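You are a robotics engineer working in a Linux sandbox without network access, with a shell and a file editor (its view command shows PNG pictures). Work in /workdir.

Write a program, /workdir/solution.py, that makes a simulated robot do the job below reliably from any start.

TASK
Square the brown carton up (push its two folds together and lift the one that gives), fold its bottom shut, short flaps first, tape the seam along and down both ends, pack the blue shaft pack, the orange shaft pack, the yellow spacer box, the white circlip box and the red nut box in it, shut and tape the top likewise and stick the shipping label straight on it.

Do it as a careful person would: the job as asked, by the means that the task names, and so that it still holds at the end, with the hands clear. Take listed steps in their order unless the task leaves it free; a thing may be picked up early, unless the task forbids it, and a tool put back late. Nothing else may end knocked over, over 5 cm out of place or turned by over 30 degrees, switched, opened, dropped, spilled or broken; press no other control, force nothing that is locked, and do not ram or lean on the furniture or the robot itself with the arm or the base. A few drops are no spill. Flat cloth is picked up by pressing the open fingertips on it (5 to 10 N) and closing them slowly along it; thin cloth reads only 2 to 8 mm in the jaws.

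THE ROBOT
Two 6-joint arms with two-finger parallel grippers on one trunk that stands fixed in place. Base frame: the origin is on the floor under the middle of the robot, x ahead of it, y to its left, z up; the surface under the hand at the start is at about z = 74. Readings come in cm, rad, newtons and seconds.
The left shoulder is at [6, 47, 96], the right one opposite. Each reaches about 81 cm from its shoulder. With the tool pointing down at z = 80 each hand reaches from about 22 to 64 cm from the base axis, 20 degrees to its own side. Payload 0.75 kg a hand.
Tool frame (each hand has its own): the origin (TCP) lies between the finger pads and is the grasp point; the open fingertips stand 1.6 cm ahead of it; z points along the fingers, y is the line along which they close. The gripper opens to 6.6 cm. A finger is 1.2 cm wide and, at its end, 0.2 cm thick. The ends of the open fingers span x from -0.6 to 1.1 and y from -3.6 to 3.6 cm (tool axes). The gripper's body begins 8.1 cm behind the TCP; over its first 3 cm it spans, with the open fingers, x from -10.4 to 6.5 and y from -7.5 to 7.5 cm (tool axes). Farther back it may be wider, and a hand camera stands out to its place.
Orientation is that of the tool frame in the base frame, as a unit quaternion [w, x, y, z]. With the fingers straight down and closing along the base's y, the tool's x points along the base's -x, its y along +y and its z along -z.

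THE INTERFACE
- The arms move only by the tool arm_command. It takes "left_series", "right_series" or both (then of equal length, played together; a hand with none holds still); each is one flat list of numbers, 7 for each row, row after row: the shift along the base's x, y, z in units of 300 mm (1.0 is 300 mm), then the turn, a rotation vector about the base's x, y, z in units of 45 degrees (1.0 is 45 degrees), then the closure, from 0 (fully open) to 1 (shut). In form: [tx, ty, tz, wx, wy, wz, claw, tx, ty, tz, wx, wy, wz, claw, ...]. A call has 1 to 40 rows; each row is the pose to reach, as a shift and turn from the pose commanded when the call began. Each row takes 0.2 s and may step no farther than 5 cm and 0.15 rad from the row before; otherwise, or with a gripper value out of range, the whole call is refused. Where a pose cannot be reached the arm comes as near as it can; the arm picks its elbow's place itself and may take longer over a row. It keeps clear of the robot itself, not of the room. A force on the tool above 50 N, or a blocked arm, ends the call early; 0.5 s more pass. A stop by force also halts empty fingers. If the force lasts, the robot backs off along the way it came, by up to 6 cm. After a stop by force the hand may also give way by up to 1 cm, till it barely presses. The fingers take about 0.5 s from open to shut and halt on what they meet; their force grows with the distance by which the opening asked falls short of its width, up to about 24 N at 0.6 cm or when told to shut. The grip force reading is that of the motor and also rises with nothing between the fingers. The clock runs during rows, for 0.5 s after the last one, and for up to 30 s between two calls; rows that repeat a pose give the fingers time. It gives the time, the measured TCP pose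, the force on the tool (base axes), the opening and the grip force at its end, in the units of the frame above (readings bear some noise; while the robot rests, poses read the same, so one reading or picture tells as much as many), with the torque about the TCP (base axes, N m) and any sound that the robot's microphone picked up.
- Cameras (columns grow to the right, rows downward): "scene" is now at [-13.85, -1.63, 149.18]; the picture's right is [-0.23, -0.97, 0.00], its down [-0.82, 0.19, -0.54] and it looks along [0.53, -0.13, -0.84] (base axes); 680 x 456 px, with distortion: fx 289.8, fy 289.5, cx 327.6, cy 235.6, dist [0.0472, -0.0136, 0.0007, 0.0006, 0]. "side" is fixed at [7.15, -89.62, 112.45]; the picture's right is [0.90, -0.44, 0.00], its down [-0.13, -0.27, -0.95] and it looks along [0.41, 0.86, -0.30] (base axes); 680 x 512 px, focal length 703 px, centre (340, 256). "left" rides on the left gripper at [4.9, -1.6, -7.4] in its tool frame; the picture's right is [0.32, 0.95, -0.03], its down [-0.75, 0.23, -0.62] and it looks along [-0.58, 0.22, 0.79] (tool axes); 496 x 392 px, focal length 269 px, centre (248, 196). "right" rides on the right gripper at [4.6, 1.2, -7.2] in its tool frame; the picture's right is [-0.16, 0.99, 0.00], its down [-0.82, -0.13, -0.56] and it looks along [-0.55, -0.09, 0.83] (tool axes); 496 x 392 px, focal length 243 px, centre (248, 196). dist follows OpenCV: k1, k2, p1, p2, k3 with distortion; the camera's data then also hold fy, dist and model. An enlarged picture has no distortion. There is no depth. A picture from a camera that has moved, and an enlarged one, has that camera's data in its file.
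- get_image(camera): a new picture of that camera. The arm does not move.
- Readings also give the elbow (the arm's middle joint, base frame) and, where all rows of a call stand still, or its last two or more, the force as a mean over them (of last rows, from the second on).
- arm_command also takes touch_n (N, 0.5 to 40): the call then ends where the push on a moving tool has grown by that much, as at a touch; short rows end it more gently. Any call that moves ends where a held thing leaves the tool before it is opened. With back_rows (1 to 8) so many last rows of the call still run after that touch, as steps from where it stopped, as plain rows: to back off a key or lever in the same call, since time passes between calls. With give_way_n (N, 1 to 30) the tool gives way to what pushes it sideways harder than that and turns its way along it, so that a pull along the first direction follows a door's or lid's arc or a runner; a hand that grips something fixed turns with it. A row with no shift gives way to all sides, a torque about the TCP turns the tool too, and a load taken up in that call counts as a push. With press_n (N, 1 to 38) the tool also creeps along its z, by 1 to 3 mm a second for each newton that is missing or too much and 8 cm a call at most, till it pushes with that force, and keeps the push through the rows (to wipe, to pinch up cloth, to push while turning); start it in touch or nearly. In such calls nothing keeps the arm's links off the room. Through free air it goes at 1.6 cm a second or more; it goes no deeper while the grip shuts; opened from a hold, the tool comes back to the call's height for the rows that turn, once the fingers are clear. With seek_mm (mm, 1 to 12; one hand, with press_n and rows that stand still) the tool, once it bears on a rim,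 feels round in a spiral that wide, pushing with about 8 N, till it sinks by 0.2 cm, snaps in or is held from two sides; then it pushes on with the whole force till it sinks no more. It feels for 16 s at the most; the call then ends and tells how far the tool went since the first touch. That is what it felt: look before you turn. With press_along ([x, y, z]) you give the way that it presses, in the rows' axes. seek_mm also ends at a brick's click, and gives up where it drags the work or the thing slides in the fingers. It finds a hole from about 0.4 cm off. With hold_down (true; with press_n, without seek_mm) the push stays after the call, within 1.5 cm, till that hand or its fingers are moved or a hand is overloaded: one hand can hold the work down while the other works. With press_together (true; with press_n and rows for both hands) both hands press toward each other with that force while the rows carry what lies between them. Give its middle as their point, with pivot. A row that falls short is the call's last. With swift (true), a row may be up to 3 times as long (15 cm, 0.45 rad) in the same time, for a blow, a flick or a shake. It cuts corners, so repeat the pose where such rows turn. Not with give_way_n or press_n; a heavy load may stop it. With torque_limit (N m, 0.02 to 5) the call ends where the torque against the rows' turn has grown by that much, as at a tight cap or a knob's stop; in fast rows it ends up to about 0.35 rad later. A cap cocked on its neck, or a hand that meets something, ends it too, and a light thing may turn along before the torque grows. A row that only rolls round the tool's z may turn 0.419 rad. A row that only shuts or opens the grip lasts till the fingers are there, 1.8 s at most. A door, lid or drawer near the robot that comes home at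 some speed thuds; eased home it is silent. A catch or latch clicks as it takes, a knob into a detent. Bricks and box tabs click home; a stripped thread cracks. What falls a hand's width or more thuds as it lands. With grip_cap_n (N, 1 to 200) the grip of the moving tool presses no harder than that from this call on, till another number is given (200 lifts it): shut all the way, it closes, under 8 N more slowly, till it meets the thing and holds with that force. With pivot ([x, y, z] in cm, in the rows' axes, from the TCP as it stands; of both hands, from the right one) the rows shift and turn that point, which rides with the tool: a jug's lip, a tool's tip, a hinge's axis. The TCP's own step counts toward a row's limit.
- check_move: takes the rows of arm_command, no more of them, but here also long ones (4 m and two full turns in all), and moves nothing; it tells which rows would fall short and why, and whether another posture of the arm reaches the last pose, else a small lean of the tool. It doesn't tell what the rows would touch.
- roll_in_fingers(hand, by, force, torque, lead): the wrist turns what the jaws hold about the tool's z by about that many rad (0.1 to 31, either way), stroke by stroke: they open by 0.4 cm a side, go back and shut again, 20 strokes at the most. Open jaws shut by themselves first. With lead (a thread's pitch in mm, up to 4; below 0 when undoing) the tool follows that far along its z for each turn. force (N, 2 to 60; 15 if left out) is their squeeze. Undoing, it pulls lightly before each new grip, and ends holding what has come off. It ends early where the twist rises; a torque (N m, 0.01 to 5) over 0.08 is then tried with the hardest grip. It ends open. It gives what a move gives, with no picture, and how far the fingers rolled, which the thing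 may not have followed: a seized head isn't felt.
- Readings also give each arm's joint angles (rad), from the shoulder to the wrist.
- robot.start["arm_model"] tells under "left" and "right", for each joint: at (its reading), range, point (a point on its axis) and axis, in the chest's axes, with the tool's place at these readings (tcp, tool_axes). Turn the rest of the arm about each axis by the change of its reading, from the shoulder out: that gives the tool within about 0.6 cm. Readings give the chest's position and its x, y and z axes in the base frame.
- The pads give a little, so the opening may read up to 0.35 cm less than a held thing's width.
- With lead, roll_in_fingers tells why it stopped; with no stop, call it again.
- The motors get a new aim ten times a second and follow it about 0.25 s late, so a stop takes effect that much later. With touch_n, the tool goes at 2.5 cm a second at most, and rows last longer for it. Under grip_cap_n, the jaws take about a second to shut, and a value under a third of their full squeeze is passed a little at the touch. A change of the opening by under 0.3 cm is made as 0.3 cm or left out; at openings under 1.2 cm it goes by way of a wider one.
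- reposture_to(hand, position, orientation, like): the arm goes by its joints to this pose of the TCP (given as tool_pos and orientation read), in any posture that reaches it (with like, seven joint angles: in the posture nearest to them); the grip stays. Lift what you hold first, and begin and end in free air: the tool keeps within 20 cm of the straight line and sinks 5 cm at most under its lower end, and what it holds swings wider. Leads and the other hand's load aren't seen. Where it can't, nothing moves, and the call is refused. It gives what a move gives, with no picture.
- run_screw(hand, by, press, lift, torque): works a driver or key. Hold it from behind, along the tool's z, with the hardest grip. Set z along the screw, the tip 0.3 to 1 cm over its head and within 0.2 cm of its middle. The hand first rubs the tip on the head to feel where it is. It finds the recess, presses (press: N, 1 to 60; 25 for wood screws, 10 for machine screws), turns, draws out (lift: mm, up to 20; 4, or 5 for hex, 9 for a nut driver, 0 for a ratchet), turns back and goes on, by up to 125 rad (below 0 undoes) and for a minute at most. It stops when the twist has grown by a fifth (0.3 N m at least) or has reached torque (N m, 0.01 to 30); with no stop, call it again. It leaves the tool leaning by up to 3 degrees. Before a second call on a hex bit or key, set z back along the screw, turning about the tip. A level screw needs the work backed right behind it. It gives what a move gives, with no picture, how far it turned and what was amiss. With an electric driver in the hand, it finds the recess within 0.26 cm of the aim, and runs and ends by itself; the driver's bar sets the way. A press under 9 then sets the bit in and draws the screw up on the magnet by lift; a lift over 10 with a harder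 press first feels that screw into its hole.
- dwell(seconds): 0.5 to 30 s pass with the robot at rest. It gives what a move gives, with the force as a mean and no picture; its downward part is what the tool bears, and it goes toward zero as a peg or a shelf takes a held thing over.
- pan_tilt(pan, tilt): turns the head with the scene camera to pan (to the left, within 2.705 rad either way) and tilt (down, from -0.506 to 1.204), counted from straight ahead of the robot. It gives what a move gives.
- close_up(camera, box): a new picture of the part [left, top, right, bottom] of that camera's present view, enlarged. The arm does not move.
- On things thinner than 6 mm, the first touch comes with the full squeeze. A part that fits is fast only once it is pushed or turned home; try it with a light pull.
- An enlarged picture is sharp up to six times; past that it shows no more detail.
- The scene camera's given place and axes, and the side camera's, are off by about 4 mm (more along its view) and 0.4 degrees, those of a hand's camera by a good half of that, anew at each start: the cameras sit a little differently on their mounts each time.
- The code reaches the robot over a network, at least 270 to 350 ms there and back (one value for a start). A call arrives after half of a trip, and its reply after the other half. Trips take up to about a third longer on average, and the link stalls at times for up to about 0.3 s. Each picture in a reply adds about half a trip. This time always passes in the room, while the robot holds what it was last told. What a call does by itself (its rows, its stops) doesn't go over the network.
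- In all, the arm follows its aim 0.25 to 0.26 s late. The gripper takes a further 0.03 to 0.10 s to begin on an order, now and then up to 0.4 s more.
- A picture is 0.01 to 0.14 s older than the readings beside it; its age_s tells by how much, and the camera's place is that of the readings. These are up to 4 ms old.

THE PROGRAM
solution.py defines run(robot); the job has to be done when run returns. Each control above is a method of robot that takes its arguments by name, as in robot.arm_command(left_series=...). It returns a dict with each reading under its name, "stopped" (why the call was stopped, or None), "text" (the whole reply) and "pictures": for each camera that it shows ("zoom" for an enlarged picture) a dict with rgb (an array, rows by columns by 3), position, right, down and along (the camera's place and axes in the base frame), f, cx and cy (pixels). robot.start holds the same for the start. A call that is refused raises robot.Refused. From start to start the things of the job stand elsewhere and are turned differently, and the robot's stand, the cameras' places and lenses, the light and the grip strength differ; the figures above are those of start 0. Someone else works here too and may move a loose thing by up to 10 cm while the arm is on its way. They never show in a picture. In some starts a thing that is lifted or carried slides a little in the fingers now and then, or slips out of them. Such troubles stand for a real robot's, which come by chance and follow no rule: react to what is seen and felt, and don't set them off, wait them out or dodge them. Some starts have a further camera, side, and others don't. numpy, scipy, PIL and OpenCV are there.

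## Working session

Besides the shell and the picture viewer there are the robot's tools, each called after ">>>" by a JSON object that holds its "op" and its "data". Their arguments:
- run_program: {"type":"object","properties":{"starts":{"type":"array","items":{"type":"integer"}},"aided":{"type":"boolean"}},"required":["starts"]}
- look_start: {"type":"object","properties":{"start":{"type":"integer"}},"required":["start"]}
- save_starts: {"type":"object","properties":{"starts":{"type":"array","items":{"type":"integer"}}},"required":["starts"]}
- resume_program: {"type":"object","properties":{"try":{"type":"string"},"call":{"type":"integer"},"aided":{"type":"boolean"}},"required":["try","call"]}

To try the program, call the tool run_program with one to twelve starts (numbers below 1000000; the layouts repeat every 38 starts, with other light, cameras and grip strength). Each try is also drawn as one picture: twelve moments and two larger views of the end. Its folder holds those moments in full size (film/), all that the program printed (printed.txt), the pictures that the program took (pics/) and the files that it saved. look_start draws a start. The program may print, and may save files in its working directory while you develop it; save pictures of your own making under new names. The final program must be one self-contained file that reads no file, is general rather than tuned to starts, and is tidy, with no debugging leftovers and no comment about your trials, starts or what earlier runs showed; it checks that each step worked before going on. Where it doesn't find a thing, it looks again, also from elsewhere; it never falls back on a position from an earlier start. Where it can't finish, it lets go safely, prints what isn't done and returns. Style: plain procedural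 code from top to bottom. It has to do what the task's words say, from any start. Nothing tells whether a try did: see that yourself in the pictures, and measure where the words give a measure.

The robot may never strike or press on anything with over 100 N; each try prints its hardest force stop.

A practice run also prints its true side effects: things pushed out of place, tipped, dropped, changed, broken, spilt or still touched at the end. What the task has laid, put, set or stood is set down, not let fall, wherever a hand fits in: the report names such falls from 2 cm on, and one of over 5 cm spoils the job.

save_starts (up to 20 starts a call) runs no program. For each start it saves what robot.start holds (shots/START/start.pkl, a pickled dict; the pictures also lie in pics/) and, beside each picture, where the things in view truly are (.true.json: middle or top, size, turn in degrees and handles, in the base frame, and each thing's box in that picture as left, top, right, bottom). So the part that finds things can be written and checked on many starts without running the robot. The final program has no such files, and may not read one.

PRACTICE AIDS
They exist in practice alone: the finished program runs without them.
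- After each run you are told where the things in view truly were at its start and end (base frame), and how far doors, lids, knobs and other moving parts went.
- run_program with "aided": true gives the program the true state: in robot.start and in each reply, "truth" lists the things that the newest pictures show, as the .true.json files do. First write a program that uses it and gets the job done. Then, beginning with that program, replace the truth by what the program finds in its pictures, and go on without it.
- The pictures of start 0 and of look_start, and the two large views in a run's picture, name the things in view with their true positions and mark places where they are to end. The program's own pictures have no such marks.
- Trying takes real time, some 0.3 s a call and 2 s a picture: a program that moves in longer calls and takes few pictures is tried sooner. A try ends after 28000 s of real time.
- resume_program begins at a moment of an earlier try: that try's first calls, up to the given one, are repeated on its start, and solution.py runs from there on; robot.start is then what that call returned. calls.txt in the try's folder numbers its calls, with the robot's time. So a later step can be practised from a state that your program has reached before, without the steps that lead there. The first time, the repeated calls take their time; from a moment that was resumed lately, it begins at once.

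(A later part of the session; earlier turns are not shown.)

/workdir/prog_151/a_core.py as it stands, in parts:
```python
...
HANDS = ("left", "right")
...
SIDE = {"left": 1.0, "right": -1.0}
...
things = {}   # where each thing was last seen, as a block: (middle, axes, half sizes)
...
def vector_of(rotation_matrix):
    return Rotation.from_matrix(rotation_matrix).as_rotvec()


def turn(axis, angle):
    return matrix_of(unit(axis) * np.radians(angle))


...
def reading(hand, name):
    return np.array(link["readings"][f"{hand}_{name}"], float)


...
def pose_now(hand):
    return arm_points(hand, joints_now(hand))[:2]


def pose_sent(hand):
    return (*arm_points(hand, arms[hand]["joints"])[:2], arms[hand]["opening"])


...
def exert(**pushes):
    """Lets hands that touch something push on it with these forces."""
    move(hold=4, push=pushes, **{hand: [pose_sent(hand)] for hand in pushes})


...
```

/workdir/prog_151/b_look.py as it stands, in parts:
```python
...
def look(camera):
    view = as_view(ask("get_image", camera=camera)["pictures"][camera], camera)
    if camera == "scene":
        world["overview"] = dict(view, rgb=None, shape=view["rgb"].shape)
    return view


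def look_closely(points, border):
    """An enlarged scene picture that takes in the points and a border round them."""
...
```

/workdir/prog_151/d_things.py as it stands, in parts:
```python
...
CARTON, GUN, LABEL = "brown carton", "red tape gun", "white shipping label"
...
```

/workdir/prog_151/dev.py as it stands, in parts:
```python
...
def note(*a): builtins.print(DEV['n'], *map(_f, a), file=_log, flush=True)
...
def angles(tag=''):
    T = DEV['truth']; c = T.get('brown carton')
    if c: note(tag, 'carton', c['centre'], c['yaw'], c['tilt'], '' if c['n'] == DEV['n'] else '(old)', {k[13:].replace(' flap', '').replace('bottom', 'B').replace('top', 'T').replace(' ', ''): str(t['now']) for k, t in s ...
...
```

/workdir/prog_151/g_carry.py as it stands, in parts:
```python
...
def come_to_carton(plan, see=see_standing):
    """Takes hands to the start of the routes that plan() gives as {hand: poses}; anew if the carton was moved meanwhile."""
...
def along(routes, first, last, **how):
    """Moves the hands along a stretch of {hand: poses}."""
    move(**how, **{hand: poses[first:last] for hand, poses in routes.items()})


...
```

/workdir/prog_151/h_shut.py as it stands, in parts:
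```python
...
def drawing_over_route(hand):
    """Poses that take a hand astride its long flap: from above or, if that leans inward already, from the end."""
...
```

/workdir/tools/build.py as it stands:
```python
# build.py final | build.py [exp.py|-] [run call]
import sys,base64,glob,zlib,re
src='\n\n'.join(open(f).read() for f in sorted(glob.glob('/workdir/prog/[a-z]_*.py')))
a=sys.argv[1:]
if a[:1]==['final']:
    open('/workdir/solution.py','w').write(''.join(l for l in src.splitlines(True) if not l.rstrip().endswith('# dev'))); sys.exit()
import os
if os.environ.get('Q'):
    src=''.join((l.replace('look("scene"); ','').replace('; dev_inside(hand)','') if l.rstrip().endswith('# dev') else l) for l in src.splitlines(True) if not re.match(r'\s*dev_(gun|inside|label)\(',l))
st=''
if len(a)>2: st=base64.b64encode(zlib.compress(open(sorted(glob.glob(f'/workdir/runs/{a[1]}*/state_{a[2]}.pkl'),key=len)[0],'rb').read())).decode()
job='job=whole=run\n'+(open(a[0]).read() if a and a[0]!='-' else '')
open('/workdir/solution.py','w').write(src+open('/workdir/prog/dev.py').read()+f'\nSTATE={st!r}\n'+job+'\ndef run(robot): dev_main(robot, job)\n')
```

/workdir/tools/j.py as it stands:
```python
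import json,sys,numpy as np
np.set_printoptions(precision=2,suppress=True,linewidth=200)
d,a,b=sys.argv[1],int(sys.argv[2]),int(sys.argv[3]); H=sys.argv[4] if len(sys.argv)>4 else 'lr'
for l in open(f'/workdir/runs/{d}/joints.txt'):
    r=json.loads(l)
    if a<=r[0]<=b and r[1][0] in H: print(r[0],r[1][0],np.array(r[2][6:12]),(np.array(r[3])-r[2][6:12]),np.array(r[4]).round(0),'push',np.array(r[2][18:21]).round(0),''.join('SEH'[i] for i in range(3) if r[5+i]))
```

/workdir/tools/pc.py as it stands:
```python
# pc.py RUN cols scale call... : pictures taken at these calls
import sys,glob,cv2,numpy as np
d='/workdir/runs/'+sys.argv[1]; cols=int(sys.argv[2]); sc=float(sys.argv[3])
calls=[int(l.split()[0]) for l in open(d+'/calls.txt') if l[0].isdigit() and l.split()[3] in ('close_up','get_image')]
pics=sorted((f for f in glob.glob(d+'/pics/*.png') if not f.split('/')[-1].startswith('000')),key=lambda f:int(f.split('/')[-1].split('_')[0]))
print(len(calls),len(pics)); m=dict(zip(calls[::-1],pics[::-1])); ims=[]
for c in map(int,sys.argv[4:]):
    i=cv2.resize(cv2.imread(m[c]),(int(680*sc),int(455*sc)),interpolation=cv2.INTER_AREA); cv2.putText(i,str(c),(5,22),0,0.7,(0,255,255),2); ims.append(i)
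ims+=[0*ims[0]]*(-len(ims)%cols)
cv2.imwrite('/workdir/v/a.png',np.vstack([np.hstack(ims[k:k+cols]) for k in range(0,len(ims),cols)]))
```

```bash
cd /workdir && sed -n 135,616p prog/a_core.py
```

```text
    return m


def arm_points(hand, joints, calibration=None):
    """Fingertip point, tool axes, wrist and elbow for one posture or for rows of postures."""
    cal = arms[hand]["calibration"] if calibration is None else calibration
    q = np.moveaxis(joints + cal[:6], -1, 0)
    waist = matrix_of([cal[9], cal[10], 0]) @ joint_turn(2, -SIDE[hand] * q[0])
    elbow = shoulder(hand) + cal[6:9] + (waist @ joint_turn(1, q[1] + ELBOW_KINK))[..., 2] * UPPER_ARM
    forearm = waist @ joint_turn(1, q[1] + q[2])
    wrist = elbow + forearm[..., 2] * FOREARM
    axes = forearm @ joint_turn(2, -SIDE[hand] * q[3]) @ joint_turn(1, q[4]) @ joint_turn(2, -SIDE[hand] * q[5])
    return wrist + axes @ WRIST_TO_TIP, axes, wrist, elbow


def postures_for(hand, tips, axes):
    """Both wrist postures for each of n poses (n, 2, 6); too far a pose gives a straight elbow."""
    cal, sign = arms[hand]["calibration"], -SIDE[hand]
    base = matrix_of([cal[9], cal[10], 0])
    out = (tips - axes @ WRIST_TO_TIP - shoulder(hand) - cal[6:9]) @ base
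    reach = np.clip(length(out), 1.0, UPPER_ARM + FOREARM - 1e-6)
    azimuth, slope = np.arctan2(out[:, 1], out[:, 0]), np.arctan2(length(out[:, :2]), out[:, 2])
    upper = slope - np.arccos((UPPER_ARM ** 2 + reach ** 2 - FOREARM ** 2) / (2 * UPPER_ARM * reach)) - ELBOW_KINK
    fore = slope + np.arccos((FOREARM ** 2 + reach ** 2 - UPPER_ARM ** 2) / (2 * FOREARM * reach))
    m = np.swapaxes(base @ joint_turn(2, azimuth) @ joint_turn(1, fore), 1, 2) @ axes
    both = [[sign * azimuth, upper, fore - upper, sign * np.arctan2(flip * m[:, 1, 2], flip * m[:, 0, 2]),
             flip * np.arccos(np.clip(m[:, 2, 2], -1, 1)), sign * np.arctan2(flip * m[:, 2, 1], -flip * m[:, 2, 0])]
            for flip in (1, -1)]
    return (np.moveaxis(np.array(both), -1, 0) - cal[:6] + np.pi) % (2 * np.pi) - np.pi


def joint_margin(joints):
    return np.minimum(joints - JOINT_LOW, JOINT_HIGH - joints).min(-1)


def point_rates(hand, joints, offset):
    """A point that rides on the tool, and how far it goes per rad of each joint (n, 3, 6)."""
    tips, axes = arm_points(hand, joints[:, None] + 1e-5 * np.eye(7, 6))[:2]
    points = tips + axes @ offset
    return points[:, 6], np.swapaxes(points[:, :6] - points[:, 6:], 1, 2) / 1e-5


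def arm_balls(hand, joints, opening, loaded=True):
    """Middles (n, k, 3) and radii (k) of balls that fill the hand, what it holds and the forearm."""
    tips, axes, wrist, elbow = arm_points(hand, joints)
    balls = np.vstack([FINGER_BALLS, FINGER_BALLS * [1, -1, 1, 1], HAND_BALLS * [1, SIDE[hand], 1, 1]] + [arms[hand]["load"]] * loaded)
    spread = np.outer(np.r_[[0.5] * 4, [-0.5] * 4, np.zeros(len(balls) - 8)], Y)
    on_hand = tips[:, None] + (balls[:, :3] + np.reshape(opening, (-1, 1, 1)) * spread) @ np.swapaxes(axes, 1, 2)
    on_forearm = wrist[:, None] + FOREARM_BALLS[:, :1] * (elbow - wrist)[:, None]
    return np.concatenate([on_hand, on_forearm], 1), np.r_[balls[:, 3], FOREARM_BALLS[:, 1]]


def gaps_to(points, blocks):
    """For each block, how far each of the points is from it; below zero inside."""
    middles, axes, halves = (np.array(part, float) for part in zip(*blocks))
    beyond = np.abs(np.swapaxes(axes, 1, 2) @ (np.reshape(points, (-1, 3)).T - middles[..., None])) - halves[..., None]
    return np.sqrt((np.maximum(beyond, 0) ** 2).sum(1)) + np.minimum(beyond.max(1), 0)


def gap_to(points, blocks):
    """How far each point is from the nearest of the blocks."""
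    return gaps_to(points, blocks).min(0).reshape(np.shape(points)[:-1]) if blocks else np.full(np.shape(points)[:-1], np.inf)


def all_but(*names):
    return [block for name in solids if name not in names for block in solids[name]]


def strength_to_spare(hand, tips, axes, weight):
    """How many kg cm more the shoulder could raise."""
    tips = tips - shoulder(hand)
    wrist = tips - axes @ WRIST_TO_TIP
    elbow_out = length(wrist * FLAT) / 2 - wrist[..., 2] * np.sqrt(np.abs((UPPER_ARM / length(wrist)) ** 2 - 0.25))
    return 126 - 0.83 * elbow_out - length((0.89 * wrist + (0.36 + 0.136 * weight) * tips) * FLAT)


def clearance(hand, joints, opening, ignore=()):
    """For each posture, the least gap between the arm and the table, the robot and all solids."""
    points, radii = arm_balls(hand, joints, opening)
    x, y, z = np.moveaxis(points, -1, 0)
    platform = np.hypot(np.maximum(x - PLATFORM_FRONT, 0), np.maximum(z - PLATFORM_TOP, 0))
    turrets = np.hypot(np.maximum(np.hypot(x - 6, np.abs(y) - 47) - 8.7, 0), np.maximum(z - 98, 0))
    gaps = [platform - 1.2, turrets - 1.2, gap_to(points, all_but(*ignore))]
    if "table" not in ignore:
        gaps.append(z - world["table"])
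    if OTHER[hand] not in ignore:
        other = arms[OTHER[hand]]
        others, other_radii = arm_balls(OTHER[hand], other["joints"][None], other["opening"])
        squares = (points ** 2).sum(-1)[..., None] + (others[0] ** 2).sum(-1) - 2 * points @ others[0].T
        gaps.append((np.sqrt(np.abs(squares)) - other_radii).min(-1))
    return (np.min(gaps, 0) - radii).min(-1)


def strength_along(hand, joints):
    """The least strength that the shoulder has to spare wherever it rises on a way. Its friction helps it to hold and to lower far more."""
    rising = joints[1:][np.diff(joints[:, 1]) < -0.002]
    return strength_to_spare(hand, *arm_points(hand, rising)[:2], arms[hand]["weight"]).min(initial=99)


# ------------------------------------------------------------------ talking to the robot

def ask(control, **arguments):
    try:
        reply = getattr(link["robot"], control)(**arguments)
    except link["robot"].Refused as refusal:
        note("REFUSED", control, str(refusal))  # dev
        raise Trouble(str(refusal)) from refusal
    dev_reply(control, reply)  # dev
    if "left_tool_pos" in reply:
        link["readings"] = {key: value for key, value in reply.items() if key.startswith(HANDS)}
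    return reply


def reading(hand, name):
    return np.array(link["readings"][f"{hand}_{name}"], float)


def joints_now(hand):
    return np.delete(reading(hand, "joint angles"), 2)


def pose_now(hand):
    return arm_points(hand, joints_now(hand))[:2]


def pose_sent(hand):
    return (*arm_points(hand, arms[hand]["joints"])[:2], arms[hand]["opening"])


def held_up_by(hand):
    """How far a hand has stayed above the pose that it was sent to."""
    return pose_now(hand)[0][2] - pose_sent(hand)[0][2]


def as_command(hand, joints):
    """The TCP pose that the robot has to be told in order to aim its motors at these joint angles."""
    tips, axes = arm_points(hand, joints, AS_BUILT)[:2]
    return tips - axes @ TCP_TO_TIP, axes


def joint_lag(hand, joints, way):
    """How far weight and friction leave each joint from its aim, by the way (-1 to 1) that it last turned."""
    levers = -point_rates(hand, np.atleast_2d(joints), -15 * Z)[1][:, 2].reshape(joints.shape)
    falling = [3.5, 4.2, 11.6, 5.7, 6.4, 3.3] + levers * [0, 0.86, 0.12, 1.3, 0.6, 0]
    rising = [-3.9, -9.3, -7.7, -4.4, -4.6, -4.3] + levers * [0, 0.27, 0.13, 1.2, 0.5, 0]
    return (falling * (1 - way) + rising * (1 + way)) / 2000


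def restate_command(hand):
    """Makes the commanded pose known exactly, as it is not after a stop, and tells whether that worked."""
    arm = arms[hand]
    aim = arm["joints"] - joint_lag(hand, arm["joints"], arm["way"])
    point, axes = as_command(hand, aim)
    try:
        reply = ask("reposture_to", hand=hand, position=point.tolist(), like=np.insert(aim, 2, 0).tolist(),
                    orientation=np.roll(Rotation.from_matrix(axes).as_quat(), 1).tolist())
    except Trouble:
        return False
    arm.update(aim=aim, exact=True)
    if reply["stopped"]:
        for each in HANDS:
            take_stock(each)
    return arm["exact"]


def take_stock(hand):
    """After a stop both arms are told to stay where they are."""
    joints, way = joints_now(hand), np.zeros(6)
    arms[hand].update(joints=joints, way=way, push=np.zeros(3), exact=False, aim=joints - joint_lag(hand, joints, way))


def between(rows, places):
    """Rows read off at fractional row numbers."""
    low = np.minimum(places.astype(int), len(rows) - 2)
    share = (places - low).reshape((-1,) + (1,) * (rows.ndim - 1))
    return rows[low] * (1 - share) + rows[low + 1] * share


def split_steps(sizes):
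    """Fractional row numbers that cut each step into as many parts as its size asks for."""
    return np.concatenate([[0.0]] + [k + np.arange(1, n + 1) / n for k, n in enumerate(sizes.astype(int) + 1)])


def keep_point_straight(hand, joints, places):
    """In-between postures whose first three joints keep the hand's working point on its straight line."""
    offset = arms[hand]["working point"]
    wanted = between(point_rates(hand, joints, offset)[0], places)
    joints = between(joints, places)
    for _ in range(5):
        points, rates = point_rates(hand, joints, offset)
        rates_t = np.swapaxes(rates[..., :3], 1, 2)
        joints[:, :3] += np.linalg.solve(rates_t @ rates[..., :3] + np.eye(3), rates_t @ (wanted - points)[..., None])[..., 0]
    return joints


def motor_rows(hand, joints, openings, push):
    """Rows of: motor aims, joints, ways of turning, push and opening."""
    arm = arms[hand]
    ways = [arm["way"]]
    for change in np.diff(joints, axis=0):
        ways.append(np.clip(ways[-1] + change / 0.003, -1, 1))
    pushes = np.linspace(arm["push"], arm["push"] if push is None else push, len(joints))
    torques = arm["weight"] * point_rates(hand, joints, arm["weight point"])[1][:, 2] * (1 - LOAD_FRICTION * ways)
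    torques += np.einsum("ni,nij->nj", pushes, point_rates(hand, joints, arm["working point"])[1])
    bend = torques / 100 / JOINT_STIFFNESS
    return np.column_stack([joints - joint_lag(hand, joints, np.array(ways)) + bend, joints, ways, pushes, openings])


def as_series(hand, rows):
    """Motor rows as the robot wants them: shifts and turns from the present command, and closures."""
    (point, start), (points, axes) = as_command(hand, arms[hand]["aim"]), as_command(hand, rows[:, :6])
    return np.column_stack([(points - point) / 30, vector_of(axes @ start.T) / (np.pi / 4), np.clip(1 - rows[:, 21] / FULL_OPENING, 0, 1)])


def follow(paths, push=None, **options):
    """Takes the arms along {hand: (rows of joints, openings)}, which begin where they stand.

    push is {hand: force}: what the hand is to exert by the end, and from then on.
    """
    places = split_steps(np.max([np.abs(np.diff(joints, axis=0)).max(1) for joints, _ in paths.values()], 0) / 0.13)
    rows = {hand: motor_rows(hand, keep_point_straight(hand, joints, places), between(openings, places), (push or {}).get(hand))
            for hand, (joints, openings) in paths.items()}
    sizes = []
    for hand in paths:
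        rows[hand][0, :6] = arms[hand]["aim"]
        points, axes = as_command(hand, rows[hand][:, :6])
        sizes += [length(np.diff(points, axis=0)) / 4.6, angle_between(axes[1:], axes[:-1]) / 0.14]
    places = split_steps(np.max(sizes, 0))[1:]
    rows = {hand: between(rows[hand], places) for hand in paths}
    done = 0
    while done < len(places):
        tables = {hand: as_series(hand, rows[hand][done:done + 40]) for hand in paths}
        within_half_turn = np.all([length(table[:, 3:6]) < 3.7 for table in tables.values()], 0)
        count = int(np.append(within_half_turn, False).argmin())
        reply = ask("arm_command", **{f"{hand}_series": tables[hand][:count].ravel().tolist() for hand in paths}, **options)
        stop = reply["stopped"] or " ".join(re.findall(r"\w+ hand out of reach.*", reply["text"]))
        nearest = sum(np.abs(rows[hand][done:done + count, 6:12] - joints_now(hand)).sum(1) for hand in paths).argmin()
        count = min([count] + [max(int(row), nearest + 1) for row in re.findall(r"in row (\d+)", stop)])
        done += count
        for hand in paths:
            row = rows[hand][done - 1]
            arms[hand].update(aim=row[:6], joints=row[6:12], way=row[12:18], push=row[18:21], opening=row[21])
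            dev_moved(hand, row, stop, options)  # dev
        if stop:
            return go_on_after(stop, {hand: rows[hand][done - 1:] for hand in paths}, options)
    for hand in paths:
        note_wrist_posture(hand)


def note_wrist_posture(hand):
    """A wrist may come out of its stretched posture on the other side than planned."""
    arm, astray = arms[hand], (joints_now(hand) - arms[hand]["joints"]) * [0, 0, 0, 1, 0, 1]
    if abs(astray[3]) > np.pi / 2:
        note("FLIPPED", hand)  # dev
        arm.update({key: arm[key] * [1, 1, 1, 1, -1, 1] + np.pi * np.sign(astray) for key in ("joints", "aim")})


def go_on_after(stop, rows, options):
    """Takes up the remaining rows after a harmless stop: a wrist hangs in its stretched posture, or a flap has left the fingers.

    After any other, only a hand that had no part in it takes up its push again.
    """
    named, sent = [hand for hand in HANDS if f"{hand} hand" in stop], {hand: dict(arms[hand]) for hand in HANDS}
    if "out of reach" in stop:
        failed = reset = [hand for hand in named if abs(joints_now(hand)[4]) > 0.15 or not restate_command(hand)]
    else:
        failed, reset = [hand for hand in named if "left the tool" not in stop or arms[hand]["holds"]], HANDS
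    for hand in reset:
        take_stock(hand)
    if resumed := [hand for hand in reset if not failed or hand not in (*rows, *failed)]:
        follow({hand: (np.linspace(arms[hand]["joints"], sent[hand]["joints"], 5), np.full(5, sent[hand]["opening"])) for hand in resumed},
               {hand: sent[hand]["push"] for hand in resumed})
    if failed:
        raise Trouble(stop)
    if paths := {hand: (rest[:, 6:12], rest[:, 21]) for hand, rest in rows.items() if len(rest) > 1}:
        follow(paths, {hand: rest[-1, 18:21] for hand, rest in rows.items()}, **options)


# ------------------------------------------------------------------ moving

def waypoints(routes, step=2.0, swing=7.0):
    """Cuts {hand: poses} into equally many short steps: {hand: (points, axes, openings)}."""
    counts = [max(max(length(poses[k + 1][0] - poses[k][0]) / step, np.degrees(angle_between(poses[k + 1][1], poses[k][1])) / swing)
                  for poses in routes.values()) for k in range(len(next(iter(routes.values()))) - 1)]
    places = split_steps(np.array(counts) * 0.999)
    low = np.minimum(places.astype(int), len(counts) - 1)
    cut = {}
    for hand, poses in routes.items():
        points, axes, openings = (np.array(part, float) for part in zip(*poses))
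        turns = vector_of(axes[1:] @ np.swapaxes(axes[:-1], 1, 2))
        cut[hand] = (between(points, places), matrix_of(turns[low] * (places - low)[:, None]) @ axes[low], between(openings, places))
    return cut


def joint_path(hand, points, axes, start=None, slack=6.0):
    """The smoothest rows of joints through the waypoints, or None.

    The wrist may change over to its other posture where that turns the tool off its course by less than slack.
    """
    options = postures_for(hand, points, axes)
    margins = joint_margin(options)
    unfit = np.where(margins < 0.015, np.inf, np.maximum(0.15 - margins, 0))
    if np.isinf(unfit[1:].min(1)).any():
        return None
    before, after = options[:-1, :, None], options[1:, None]
    halfway = arm_points(hand, (before + after) / 2)[1]
    off = np.degrees(angle_between(halfway, axes[:-1, None, None]) + angle_between(halfway, axes[1:, None, None])
                     - angle_between(axes[:-1], axes[1:])[:, None, None]) / 2
    steps = np.where(off > slack, np.inf, np.abs(after - before).sum(-1) + 0.2 * off)
    if start is None:
        total = unfit[0] + 0.2 * np.abs(options[0] - arms[hand]["joints"]).sum(-1)
    else:
        total = np.where(np.arange(2) == np.abs(options[0] - start).sum(-1).argmin(), 0.0, np.inf)
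    came_from = []
    for k in range(len(steps)):
        sums = total[:, None] + steps[k]
        came_from.append(sums.argmin(0))
        total = sums.min(0) + unfit[k + 1]
    if np.isinf(total.min()):
        return None
    choices = [total.argmin()]
    for origin in came_from[::-1]:
        choices.append(origin[choices[-1]])
    joints = options[np.arange(len(options)), choices[::-1]]
    if start is not None:
        joints[0] = start
    return joints


def room_along(hand, poses, ignore=(), slack=6.0):
    """The least gap that the arm would have, to things or to its joints' ends, on straight lines through the poses; -99 if it cannot follow them."""
    points, axes, openings = waypoints({hand: poses + poses[-1:]}, 3.0, 10.0)[hand]
    joints = joint_path(hand, points, axes, slack=slack)
    return -99.0 if joints is None else np.minimum(clearance(hand, joints, openings, ignore), 12 * joint_margin(joints) - 0.5).min()


def most_room(hand, options, route, ignore=(), enough=1.5):
    """The first of the options whose route(*option) leaves the arm enough room, or else the one that leaves most: (room, option)."""
    rooms = []
    for option in options:
        rooms.append((room_along(hand, route(*option), ignore), option))
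        if rooms[-1][0] >= enough:
            break
    return max(rooms, key=lambda pair: pair[0])


def roomiest(hand, options, route, ignore=()):
    room, option = most_room(hand, options, route, ignore)
    note("roomiest", hand, room, option)  # dev
    if room < -1:
        raise Trouble(f"the {hand} hand has no room")
    return option


def eased_path(hand, points, axes, start, slack):
    """Rows of joints through the waypoints. Where the arm does not quite reach, the tool leans or rolls by a few degrees."""
    across = unit(np.cross(points - shoulder(hand), Z))
    eased = np.array([matrix_of(np.radians(angle) * axis) @ axes
                      for angle in sorted(np.arange(-8, 8.1, 0.5), key=abs) for axis in (across, axes[..., 2])])
    margins = np.array([joint_margin(postures_for(hand, points, each)) for each in eased])
    for leeway, postures in itertools.product((slack, 2.5 * slack), ([0, 1], [0], [1])):
        least = np.argmax(margins[..., postures].max(-1) > 0.02, 0)
        joints = joint_path(hand, points, eased[least, np.arange(len(points))], start, leeway)
        if joints is not None:
            if leeway > slack or least[1:].any(): note("EASED", hand, leeway, postures, least.max() / 8)  # dev
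            return joints
    dev_unreachable(hand, (points, axes))  # dev
    raise Trouble(f"the {hand} arm does not reach")


def move(step=2.0, swing=7.0, hold=0, slack=6.0, push=None, options=None, **goals):
    """Straight moves of one hand or both through lists of poses, step cm and swing degrees to a row at most."""
    routes = {hand: [pose_sent(hand)] + poses for hand, poses in goals.items()}
    longest = max(map(len, routes.values())) + hold
    cut = waypoints({hand: poses + poses[-1:] * (longest - len(poses)) for hand, poses in routes.items()}, step, swing)
    paths = {hand: (eased_path(hand, points, axes, arms[hand]["joints"], slack), openings) for hand, (points, axes, openings) in cut.items()}
    follow(paths, push, **(options or {}))


def shifted(hand, shift, opening=None):
    """The pose that a hand was sent to, shifted."""
    point, axes, present = pose_sent(hand)
    return point + shift, axes, present if opening is None else opening


def withdraw(hand, far):
    """Moves a hand up and out, by the way that leaves it most room."""
    back = -pose_sent(hand)[1][:, 2]
    ways = [unit(way) for way in (back + Z, Z, back + 0.2 * Z, Z + 0.5 * X, Z + unit(shoulder(hand) - pose_sent(hand)[0]))]
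    way = max(ways, key=lambda way: sum(min(room_along(hand, [shifted(hand, gone * way)]), gone / 2) for gone in np.linspace(1, far, 4)))
    move(step=1, **{hand: [shifted(hand, far * way)]})


def set_jaws(opening, hands, force=200):
    rows = 5 if force < 24 else 3
    move(hold=rows, options={"grip_cap_n": force}, **{hand: [shifted(hand, 0, opening)] for hand in hands})


def exert(**pushes):
    """Lets hands that touch something push on it with these forces."""
    move(hold=4, push=pushes, **{hand: [pose_sent(hand)] for hand in pushes})


def joint_line(corners, step):
    corners = np.array(corners)
    return between(corners, split_steps(np.abs(np.diff(corners, axis=0) * [1.5, 1.5, 1.2, 1, 1, 1]).max(1) / step))


def raised(hand, joints, up, back):
    """A posture with the wrist higher and nearer to the shoulder, and the hand turned much as before."""
    tip, axes, wrist, _ = arm_points(hand, joints)
    options = postures_for(hand, (tip + up * Z - back * unit((wrist - shoulder(hand)) * FLAT))[None], axes[None])[0]
    return np.clip(options[np.abs(options - joints).sum(1).argmin()], JOINT_LOW + 0.05, JOINT_HIGH - 0.05)


def free_way(hand, goal, opening):
    """Rows of joints through free air to a posture, by way of one or two higher ones where something is in between."""
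    start, chance = arms[hand]["joints"], np.random.default_rng(0)
    ends, candidates = clearance(hand, np.array([start, goal]), opening), [[start, goal]]
    for size in np.linspace(6, 30, 150):
        first, second = (raised(hand, end, *chance.uniform([0, -0.3], 1) * size) for end in (start, goal))
        middle = raised(hand, start + (goal - start) * chance.uniform(0, 1, 6), *chance.uniform([0, -0.5], 1) * size)
        candidates += [[start, middle, goal], [start, first, second, goal], [start, first, middle, second, goal]]
    candidates.sort(key=lambda corners: np.abs(np.diff(corners, axis=0)).max(1).sum())

    def keeps_clear(joints):
        gone = np.r_[0, np.cumsum(np.abs(np.diff(joints, axis=0)).max(1))]
        near_ends = np.minimum(ends[0] + 4 * gone, ends[1] + 4 * (gone[-1] - gone))
        return (clearance(hand, joints, opening) >= np.minimum(wanted, near_ends - dip)).all()

    for wanted, dip, strength in ((2.4, 0.2, 0), (1.2, 0.2, -3), (0.6, 0.9, -5.4)):
        for corners in candidates:
            joints = joint_line(corners, 0.12)
            if keeps_clear(joints) and keeps_clear(joint_line(corners, 0.025)) and (not arms[hand]["weight"] or strength_along(hand, joints) > strength):
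                gaps, strides = clearance(hand, joints, opening), length(np.diff(arm_points(hand, joints)[0], axis=0))
                return between(joints, split_steps(strides / np.maximum(np.minimum(gaps[:-1], gaps[1:]) / 2, 1.5)))
    note("no way", hand, start, goal, ends)  # dev
    raise Trouble(f"the {hand} arm finds no free way")


def travel_to_posture(hand, goal, opening):
    """Goes through free air to a posture; once more if the wrist has ended the other way round."""
    arm = arms[hand]
    for _ in range(3):
        if np.allclose(arm["joints"], goal, atol=1e-3) and np.isclose(arm["opening"], opening):
            return
        if not arm["exact"] and clearance(hand, arm["joints"][None], arm["opening"])[0] > 2.5:
            restate_command(hand)
        joints = free_way(hand, goal, max(opening, arm["opening"]))
        follow({hand: (joints, np.interp(np.arange(len(joints)), [0, min(4, len(joints) - 1)], [arm["opening"], opening]))})
        if not arm["exact"] or np.abs(joints_now(hand) - arm["joints"]).max() > (0.5 if arm["weight"] else 0.07):
            restate_command(hand)


def travel(hand, poses, slack=6.0):
    """Goes through free air to the first pose, in a posture from which the others can be followed."""
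    points, axes, _ = waypoints({hand: poses + poses[-1:]}, 3.0, 10.0)[hand]
    travel_to_posture(hand, eased_path(hand, points, axes, None, slack)[0], poses[0][2])


def park(hand):
    """Takes an arm out of the scene camera's view of the table."""
    travel_to_posture(hand, np.array([-0.25, -0.5, 1.75, 0.0, 1.3, 0.0]), arms[hand]["opening"])


def let_go_of_load(hand):
    arms[hand].update({"holds": None, "load": np.zeros((0, 4)), "working point": np.zeros(3), "weight point": np.zeros(3), "weight": 0.0})


def wake_up(robot):
    for table in (link, arms, world, things, solids):
        table.clear()
    link.update(robot=robot, readings={key: value for key, value in robot.start.items() if key.startswith(HANDS)})
    world.update({"table": 74.0, "table felt": False, "camera": np.zeros(6), "casts": {}, "packed": {}, "corner angle": 2.0,
                  "upper flaps": OPEN, "lower flaps": OPEN, "weights": dict(LIKELY_WEIGHTS)})
    for hand in HANDS:
        arms[hand] = {"calibration": AS_BUILT, "opening": FULL_OPENING}
        let_go_of_load(hand)
        take_stock(hand)
        restate_command(hand)
    for hand in HANDS:
        park(hand)
```

```bash
cd /workdir && cat > exp/dig1.py <<'E'
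def rel(tag):
    look('scene'); angles(tag); M,B,_=things[CARTON]
    for h in HANDS:
        p,R=pose_now(h); pc,Rc,_=pose_sent(h); A=B@turn(Z,180*(h=='left'))
        note('   ',h[0],'dp',(p-pc)@A,'dR',np.degrees(vector_of(Rc.T@R)).round(1),'F',reading(h,'wrist_force')@A,'w',reading(h,'width'))
def job(robot):
    routes = come_to_carton(lambda: {hand: drawing_over_route(hand) for hand in HANDS})
    along(routes, 1, 4, step=1.2); rel('down')
    exert(left=-26 * Z, right=-26 * Z); rel('26'); look('left'); look_closely(pose_now('left')[0],8)
    for k in range(4,8):
        along(routes, k, k+1, step=1, swing=3.5, push={hand: things[CARTON][1] @ [0, -5*(k-3)/4 * SIDE[hand], -26] for hand in HANDS}); rel(f'row{k}'); look('left')
E
python3 tools/build.py exp/dig1.py 151_start289338 236; grep -h -E 'rolled|closed' runs/151_*/log.txt | awk '{print $2,$3,$0}' | sed -E 's/^(\w+ \w).*dp/\1 dp/' | sort | cut -c1-120 | grep rolled
```

```text
rolled l dp [-0.01  0.18 -0.4 ] dR [-0.9  2.1  1.6] F [-1.8 14.9 24.4] w 6.34
rolled l dp [-0.14  0.25 -0.39] dR [-1.1  2.9  1.5] F [ 0.2 10.6 24.1] w 6.37
rolled l dp [-0.39  0.07 -0.28] dR [-1.   3.   1.4] F [-1.2 11.4 22.6] w 6.22
rolled l dp [-0.41  0.04 -0.16] dR [-1.3  2.3  1. ] F [-4.8 15.2 23. ] w 6.41
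rolled l dp [-0.42  0.03 -0.18] dR [-1.2  2.8  1.1] F [-2.  11.3 21.2] w 6.37
rolled l dp [-0.43  0.07 -0.34] dR [-1.1  2.9  1. ] F [-3.9 11.3 20.7] w 6.38
rolled l dp [-0.43  0.16 -0.35] dR [-1.3  3.   1.3] F [-1.8 10.3 21.7] w 6.25
rolled l dp [-0.46 -0.04 -0.37] dR [-1.2  2.8  1.2] F [-2.4 12.5 18.5] w 6.38
rolled l dp [-0.46 -0.05 -0.17] dR [-1.1  2.5  1. ] F [-2.  13.8 23.8] w 6.39
rolled l dp [-0.48 -0.06 -0.21] dR [-1.1  2.3  1.1] F [-7.5 18.1 25.3] w 6.38
rolled l dp [-0.48 -0.13 -0.32] dR [-1.2  2.6  1. ] F [-5.  13.9 24.3] w 6.31
rolled l dp [-0.51  0.04 -0.23] dR [-1.1  2.6  0.8] F [-2.9 11.9 22.4] w 6.41
rolled l dp [-0.51  0.04 -0.34] dR [-0.6  2.4  0.6] F [ 0.6  9.9 20.8] w 6.37
rolled l dp [-0.51  0.06 -0.28] dR [-0.9  2.3  0.7] F [-2.1 13.5 22.8] w 6.41
rolled l dp [-0.52  0.06 -0.43] dR [-1.   2.6  0.8] F [-1.   7.3 18.2] w 6.45
rolled l dp [-0.56 -0.07 -0.32] dR [-0.9  2.2  0.9] F [-3.9 13.3 20.2] w 6.42
rolled l dp [-0.61 -0.17 -0.25] dR [-1.3  2.8  0.9] F [-6.2 18.1 25.2] w 6.22
rolled l dp [-0.65 -0.08 -0.14] dR [-1.6  2.8  1. ] F [-6.5 17.5 24.1] w 6.21
rolled l dp [-0.65 -0.19 -0.04] dR [-1.3  2.2  0.8] F [-3.7 14.  23.6] w 6.36
rolled l dp [-0.73 -0.17 -0.06] dR [-1.6  2.3  0.9] F [-4.5 11.4 22.6] w 6.37
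rolled l dp [-0.75 -0.12 -0.25] dR [-1.2  2.2  0.9] F [-4.9 17.8 24. ] w 6.41
rolled l dp [-0.79 -0.23 -0.24] dR [-1.   1.9  0.6] F [-7.7 15.9 23.6] w 6.33
rolled r dp [ 0.02  0.34 -0.17] dR [ 1.5 -1.9  1.6] F [-10.3  -0.4  19.9] w 6.41
rolled r dp [ 0.04  0.16 -0.18] dR [ 1.6 -2.3  1.7] F [-7.6 -2.2 19.1] w 6.38
rolled r dp [ 0.04  0.21 -0.02] dR [ 1.2 -2.2  1.5] F [-9.8 -3.2 19.3] w 6.38
rolled r dp [ 0.09  0.01 -0.39] dR [ 1.  -1.8  1.1] F [-7.  -3.5 18.1] w 6.38
rolled r dp [ 0.09  0.15 -0.19] dR [ 1.1 -1.8  1.2] F [-8.6 -2.5 16.6] w 6.4
rolled r dp [ 0.11  0.13 -0.26] dR [ 0.9 -1.3  1. ] F [-9.  -2.  17.7] w 6.36
rolled r dp [ 0.12  0.01 -0.16] dR [ 1.3 -2.3  1.3] F [-5.8 -4.  17.5] w 6.29
rolled r dp [ 0.14  0.03 -0.07] dR [ 1.3 -2.   1.2] F [-6.7 -3.2 20.3] w 6.41
rolled r dp [ 0.15  0.1  -0.31] dR [ 1.3 -2.2  1.3] F [-9.4 -3.  20.7] w 6.42
rolled r dp [ 0.18  0.06 -0.31] dR [ 1.  -1.7  1.1] F [-10.3  -3.6  18.7] w 6.41
rolled r dp [ 0.18 -0.02 -0.37] dR [ 1.1 -2.   1.1] F [-8.8 -3.  18.8] w 6.44
rolled r dp [ 0.21  0.08 -0.2 ] dR [ 1.5 -2.2  1.3] F [-7.8 -3.6 20.8] w 6.28
rolled r dp [ 0.21  0.1  -0.3 ] dR [ 1.3 -2.   1.4] F [-10.7  -3.4  21.1] w 6.41
rolled r dp [ 0.22  0.01 -0.13] dR [ 1.3 -2.5  1.5] F [-7.4 -4.  19.8] w 6.25
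rolled r dp [ 0.26  0.05 -0.31] dR [ 1.1 -2.1  1.3] F [-8.7 -3.9 19.6] w 6.44
rolled r dp [ 0.26  0.07 -0.2 ] dR [ 1.2 -1.9  1.1] F [-7.4 -2.9 20.3] w 6.41
rolled r dp [ 0.27 -0.01 -0.27] dR [ 1.2 -2.1  1.4] F [-10.1  -2.8  19.3] w 6.25
rolled r dp [ 0.32  0.06 -0.16] dR [ 1.2 -2.4  1.4] F [-7.  -2.5 21.6] w 6.38
rolled r dp [ 0.33  0.06 -0.31] dR [ 1.  -2.3  1.3] F [-7.1 -4.5 18.5] w 6.39
rolled r dp [-0.04  0.15 -0.21] dR [ 1.2 -1.8  1.4] F [-10.1  -3.1  19.3] w 6.4
rolled r dp [-0.13  0.26 -0.4 ] dR [ 1.3 -1.8  1.8] F [-7.7 -1.8 17.2] w 6.4
rolled r dp [-0.14  0.25 -0.34] dR [ 1.1 -1.6  2. ] F [-10.6  -1.5  17.7] w 6.37
```

>>> {"op": "resume_program", "data": {"try": "151_start289338", "call": 236, "aided": true}}

```text
start 289338: the program ran to its end; ended at 563 s after 21 calls; force stops 0; side effects: ct carton left bottom is still touched; ct carton back bottom is still touched; ct carton right bottom is still touched; ct carton front bottom is still touched; picture: runs/152_start289338/film.png
truly, at the start (base frame, cm): brown carton middle [35.9, -2.7, 74.3], turned -94.0 degrees; blue shaft pack middle [57.8, -25.1, 75.3], turned -98.0 degrees; brown carton inside top [31.5, -2.4, 82.5], turned -94.0 degrees; orange shaft pack middle [67.7, 14.0, 75.3], turned 170.0 degrees; yellow spacer box middle [52.2, 26.2, 75.8], turned 72.0 degrees; white circlip box middle [33.4, 34.5, 75.8], turned -105.0 degrees; red nut box middle [48.3, 16.9, 75.8], turned -128.0 degrees; shipping label middle [64.1, 26.7, 81.4], turned -105.0 degrees; brown carton left wall middle [36.3, 2.8, 75.0], turned to 2.0 degrees (shut 90.0, open 0.0); brown carton front bottom flap middle [26.8, -2.1, 74.3], turned to 0.0 degrees (shut 90.0, open 0.0); brown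 carton left bottom flap middle [27.5, 3.4, 75.0], turned to 0.0 degrees (shut 90.0, open 0.0); brown carton front top flap middle [45.0, -3.3, 74.3], turned to 0.0 degrees (shut 90.0, open 0.0); brown carton back wall middle [34.9, -18.6, 75.3], turned to 178.0 degrees (shut 90.0, open 0.0); brown carton left top flap middle [45.0, 2.3, 75.0], turned to 0.0 degrees (shut 90.0, open 0.0); brown carton back bottom flap middle [25.8, -18.1, 75.3], turned to 0.0 degrees (shut 90.0, open 0.0); brown carton back top flap middle [44.0, -19.2, 75.3], turned to 0.0 degrees (shut 90.0, open 0.0)
truly, at the end (base frame, cm): brown carton middle [30.9, -21.1, 87.3], turned -54.0 degrees; blue shaft pack middle [57.8, -25.1, 75.3], turned -98.0 degrees; brown carton inside top [37.5, -16.3, 91.7], turned -54.0 degrees; orange shaft pack middle [67.7, 14.0, 75.3], turned 170.0 degrees; yellow spacer box middle [52.2, 26.2, 75.8], turned 72.0 degrees; white circlip box middle [33.4, 34.5, 75.8], turned -105.0 degrees; red nut box middle [31.4, 25.7, 75.8], turned 89.0 degrees; shipping label middle [64.1, 26.7, 81.4], turned -105.0 degrees; brown carton left bottom flap middle [31.8, -8.4, 91.7], turned to 93.8 degrees (shut 90.0, open 0.0); brown carton right bottom flap middle [43.0, -24.0, 91.6], turned to 94.5 degrees (shut 90.0, open 0.0); brown carton back bottom flap middle [41.7, -12.9, 95.3], turned to 42.9 degrees (shut 90.0, open 0.0); brown carton front bottom flap middle [33.0, -19.6, 95.4], turned to 40.5 degrees (shut 90.0, open 0.0); brown carton right wall middle [45.5, -27.3, 87.3], turned to 90.9 degrees (shut 90.0, open 0.0); brown carton left wall middle [29.3, -5.2, 87.3], turned to 90.9 degrees (shut 90.0, open 0.0); brown carton back wall middle [43.9, -11.3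, 87.3], turned to 89.1 degrees (shut 90.0, open 0.0); brown carton right top flap middle [45.5, -27.3, 78.5], turned to 0.0 degrees (shut 90.0, open 0.0)
truly, parts that move: brown carton left wall turns from 90 (shut) to 0 (open) degrees: 2 at the start, 2 to 135 on the way, 90.9 at the end; brown carton front bottom flap turns from 90 (shut) to 0 (open) degrees: 0 at the start, 0 to 40.5 on the way, 40.5 at the end; brown carton left bottom flap turns from 90 (shut) to 0 (open) degrees: 0 at the start, -15.8 to 101.7 on the way, 93.8 at the end; brown carton front top flap turns from 90 (shut) to 0 (open) degrees: 0 at the start, 0 to 1.1 on the way, 0.5 at the end; brown carton back wall turns from 90 (shut) to 0 (open) degrees: 178 at the start, 45 to 178 on the way, 89.1 at the end; brown carton left top flap turns from 90 (shut) to 0 (open) degrees: 0 at the start, 0 to 0 on the way, -0 at the end; brown carton back bottom flap turns from 90 (shut) to 0 (open) degrees: 0 at the start, 0 to 42.9 on the way, 42.9 at the end; brown carton back top flap turns from 90 (shut) to 0 (open) degrees: 0 at the start, 0 to 1.2 on the way, 1.2 at the end
```

```bash
cd /workdir && cut -c1-200 runs/152_start289338/log.txt; cat runs/152_start289338/calls.txt | tail -22 | tr '\n' ';'; cp runs/151_start289338/log.txt /tmp/l.txt; python3 tools/j.py 152_start289338 240 260 l; python3 tools/pc.py 152_start289338 3 0.62 244 245 248 251 254 257
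```

```text
239 carton fit [ 37.48 -16.58 -52.13  89.07   0.11  44.02   0.84  55.  ] 0.83 0.81
239  carton (31.10 -21.60 87.30) -52.00 90  {leftB:52.3 rightB:56.7}
241 down carton (31.40 -21.40 87.30) -49.00 90  {backwall:92.4 leftB:93.0 leftwall:87.6 rightB:101.4 rightwall:87.6}
241     l dp [-0.24 -0.4   1.25] dR [-0.8 -1.1 -0.5] F [ 1.67 -3.07 10.4 ] w 6.54
241     r dp [-0.07  0.23  0.83] dR [ 0.4 -0.2 -1.5] F [ -2.19 -10.96  10.7 ] w 6.48
243 26 carton (31.50 -21.30 87.30) -49.00 90  {backwall:92.4 leftB:100.4 leftwall:87.6 rightB:102.3 rightwall:87.6}
243     l dp [-0.11 -0.52  0.48] dR [-0.7 -0.5 -3.1] F [-0.79 -2.81 27.2 ] w 6.45
243     r dp [-0.    0.42  0.65] dR [ 0.9 -0.1 -3.3] F [ -3.17 -11.73  27.4 ] w 6.42
247 row4 carton (31.30 -21.40 87.30) -49.00 90  {backB:1.7 backwall:91.8 leftB:97.1 leftwall:88.2 rightB:98.6}
247     l dp [-0.07  0.05  0.28] dR [-0.2 -0.  -4.4] F [-5.07 -0.49 13.7 ] w 6.48
247     r dp [-0.21  0.48  0.44] dR [ 0.8  0.1 -3.6] F [-3.25 -0.76 13.8 ] w 6.51
250 row5 carton (31.00 -21.50 87.30) -51.00 90  {backB:10.3 frontB:9.7 leftB:95.9 rightB:96.5}
250     l dp [ 0.13  0.53 -0.11] dR [ 0.8  0.1 -8. ] F [-0.62 -0.15 12.1 ] w 6.48
250     r dp [-0.32  0.42  0.19] dR [ 0.5  0.3 -5.1] F [-2.95  1.91 11.  ] w 6.48
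253 row6 carton (31.00 -21.10 87.30) -54.00 90  {backB:23.4 frontB:21.7 leftB:93.8 rightB:94.8}
253     l dp [ 0.18 -0.08 -0.19] dR [ 0.5  0.1 -7.4] F [-1.16 -3.28 12.3 ] w 6.42
253     r dp [-0.39  0.22  0.01] dR [ 0.   0.7 -6.4] F [-5.24 -8.21 18.4 ] w 6.39
256 row7 carton (30.90 -21.10 87.30) -54.00 90  {backB:42.8 frontB:40.4 leftB:93.8 rightB:94.5}
256     l dp [ 0.21  0.25 -0.31] dR [ 0.6  0.1 -3.3] F [12.56 -4.7  22.9 ] w 6.36
256     r dp [-0.31  0.2  -0.19] dR [ 0.1  0.6 -3.1] F [-4.74 -9.36 19.2 ] w 6.36
257 CKPT end t 562.10 cpu 1.09
236 535.7 s arm_command;237 539.9 s arm_command;238 542.8 s arm_command;239 543.2 s close_up;240 547.0 s arm_command;241 547.4 s get_image;242 549.5 s arm_command;243 549.9 s get_image;244 550.4 s get_image;245 551.0 s close_up;246 553.1 s arm_command;247 553.4 s get_image;248 554.0 s get_image;249 555.9 s arm_command;250 556.2 s get_image;251 556.8 s get_image;252 558.7 s arm_command;253 559.1 s get_image;254 559.6 s get_image;255 562.1 s arm_command;256 562.5 s get_image;257 563.0 s get_image;240 l [ 1.09  0.44  1.78 -2.3   0.2   2.12] [-0.01 -0.02 -0.   -0.    0.    0.  ] [ 1.  3. 10.] push [0. 0. 0.] E
242 l [ 1.09  0.44  1.78 -2.3   0.2   2.12] [-0.01 -0.01  0.   -0.01  0.01  0.06] [ 3.  1. 27.] push [  0.   0. -26.] E
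246 l [ 1.09  0.43  1.75 -2.13  0.18  1.69] [ 0.   -0.   -0.01  0.04 -0.    0.04] [ 4. -4. 14.] push [ -1.  -1. -26.] E
249 l [ 1.09  0.42  1.73 -2.02  0.17  1.35] [ 0.01 -0.   -0.    0.06 -0.01  0.08] [ 0. -0. 12.] push [ -2.  -2. -26.] E
252 l [ 1.11  0.42  1.71 -1.88  0.17  0.97] [-0.   -0.    0.01  0.01 -0.01  0.12] [ 3.  1. 12.] push [ -3.  -2. -26.] E
255 l [ 1.14  0.43  1.68 -1.75  0.19  0.54] [0.01 0.   0.   0.03 0.   0.03] [-4. 13. 23.] push [ -4.  -3. -26.] E
106 13
```

View /workdir/v/a.png

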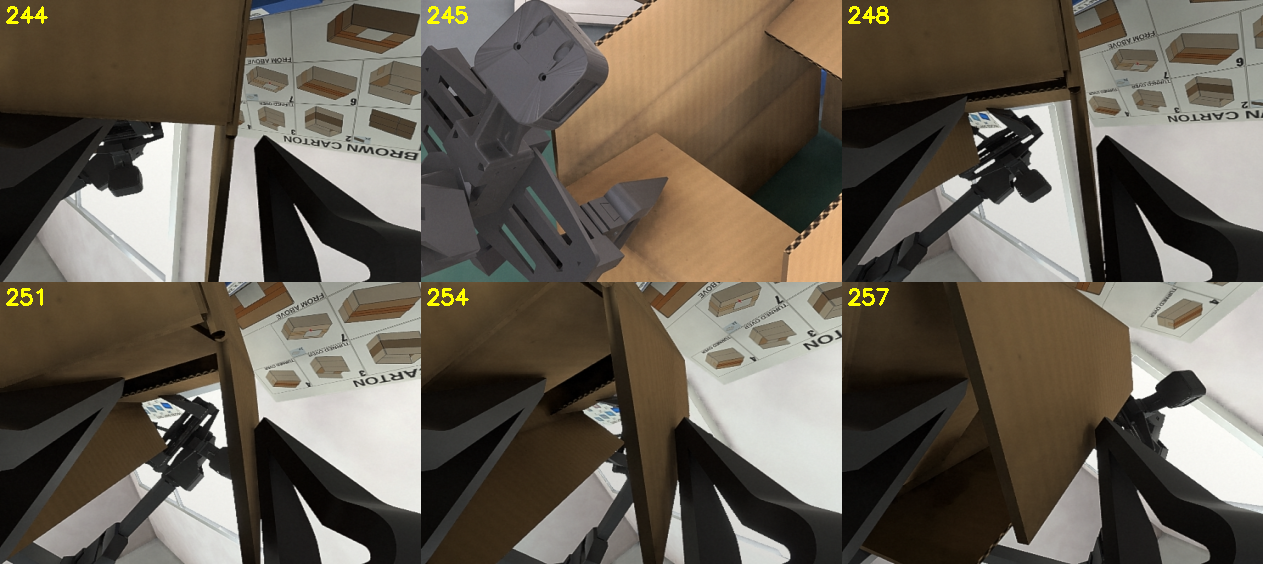

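```bash
cd /workdir && cat exp/stick1.py exp/stick2.py; grep -n -A22 'def draw_long_flaps_over' exp/sol_124.py; grep -l -E 'astride_long_flap|fork' exp/*.py | tr '\n' ' '; grep -h -E 'push|exert' exp/f[1-9].py exp/f1[0-3].py | cut -c1-200 | head -30
```

```text
def job(robot):
    DEV['allow']=4
    global press_long_flaps_down
    def press_long_flaps_down():
        hand='right'
        dev_view('c', look('right')); angles('closed')
        move(step=0.4, hold=1, push={hand: 0 * Z}, **{hand: [astride_long_flap(hand, 80, 6.6, 0.35)]})
        show('opened')
        move(step=1, **{hand: [astride_long_flap(hand, 80, 6.6, up, back) for up, back in ((6.6 / 8.5, 0), (0.8, 3))]})
        show('back'); look('scene'); angles('back')
        1/0
    whole(robot)
def adopt(robot, push, opening):
    link['readings']={k:v for k,v in robot.start.items() if k.startswith(HANDS)}
    note(robot.start['stopped'])
    for h in HANDS:
        take_stock(h); a=arms[h]; a['opening']=opening; a['push']=push*Z
        a['aim']=motor_rows(h,np.array([a['joints']]*2),np.full(2,opening),None)[0,:6]
    show('start'); note([reading(h,'finger_force') for h in HANDS])
def job(robot):
    adopt(robot, PUSH, OPENING); h='right'
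    dev_view('c', look('right')); look('scene'); angles('start')
    u=things[CARTON][1][:,0]; y=pose_sent(h)[1][:,1]
    move(step=0.4, hold=1, push={h: 0 * Z}, right=[shifted(h,(6.6-OPENING)/2*y+0.05*Z,6.6)]); show('opened',[h])
    move(step=1, right=[shifted(h,0.43*Z),shifted(h,0.45*Z+3*u)])
    show('back',[h]); look('scene'); angles('back')
1650:def draw_long_flaps_over():
1651-    """Each hand holds a short flap down with one finger, and draws a long flap over it with the other."""
1652-    routes = come_to_carton(lambda: {hand: drawing_over_route(hand) for hand in HANDS})
1653-    along(routes, 1, 4, step=1.2)
1654-    exert(left=-26 * Z, right=-26 * Z)
1655-    along(routes, 4, None, step=1, swing=3.5, push={hand: things[CARTON][1] @ [0, -5 * SIDE[hand], -26] for hand in HANDS})
1656-    for _ in range(3):
1657-        with_both(astride_long_flap, [(80, opening, 0.3) for opening in (6.6, 4.6, 2.2)], step=0.3, hold=3, push=dict.fromkeys(HANDS, -26 * Z))
1658-        see_standing((70, 90, 70, 90), spread=3)
1659-        if max(reading(hand, "width") for hand in HANDS) < 2.75:
1660-            return
1661-    raise Trouble("the long flaps do not come over the short ones")
1662-
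1663-
1664-def leave_long_flap(hand, opening):
1665-    move(step=0.4, hold=1, push={hand: 0 * Z}, **{hand: [astride_long_flap(hand, 80, opening, 0.35)]})
1666-    move(step=1, **{hand: [astride_long_flap(hand, 80, opening, up, back) for up, back in ((opening / 8.5, 0), (0.8, 4), (1.2, 8))]})
1667-
1668-
1669-def press_long_flaps_down():
1670-    """The right hand takes both long flaps over from above, and presses them shut once the left hand is out."""
1671-    leave_long_flap("right", 6.6)
1672-    see_standing((40, 88, 68, 90), (30, 86, 65, 90), (-25, 86, 68, 90))
        exert(left=15 * u, right=-15 * u); z1 = pose_now('right')[0][2] - fold[2] - 0.56
        move(step=0.5, push={h: 0 * u for h in HANDS}, left=[stop(L - 0.2 * u)] * 2, right=[lifter(R + 0.2 * u, 6), lifter(R + 1.2 * u, 3)])
```

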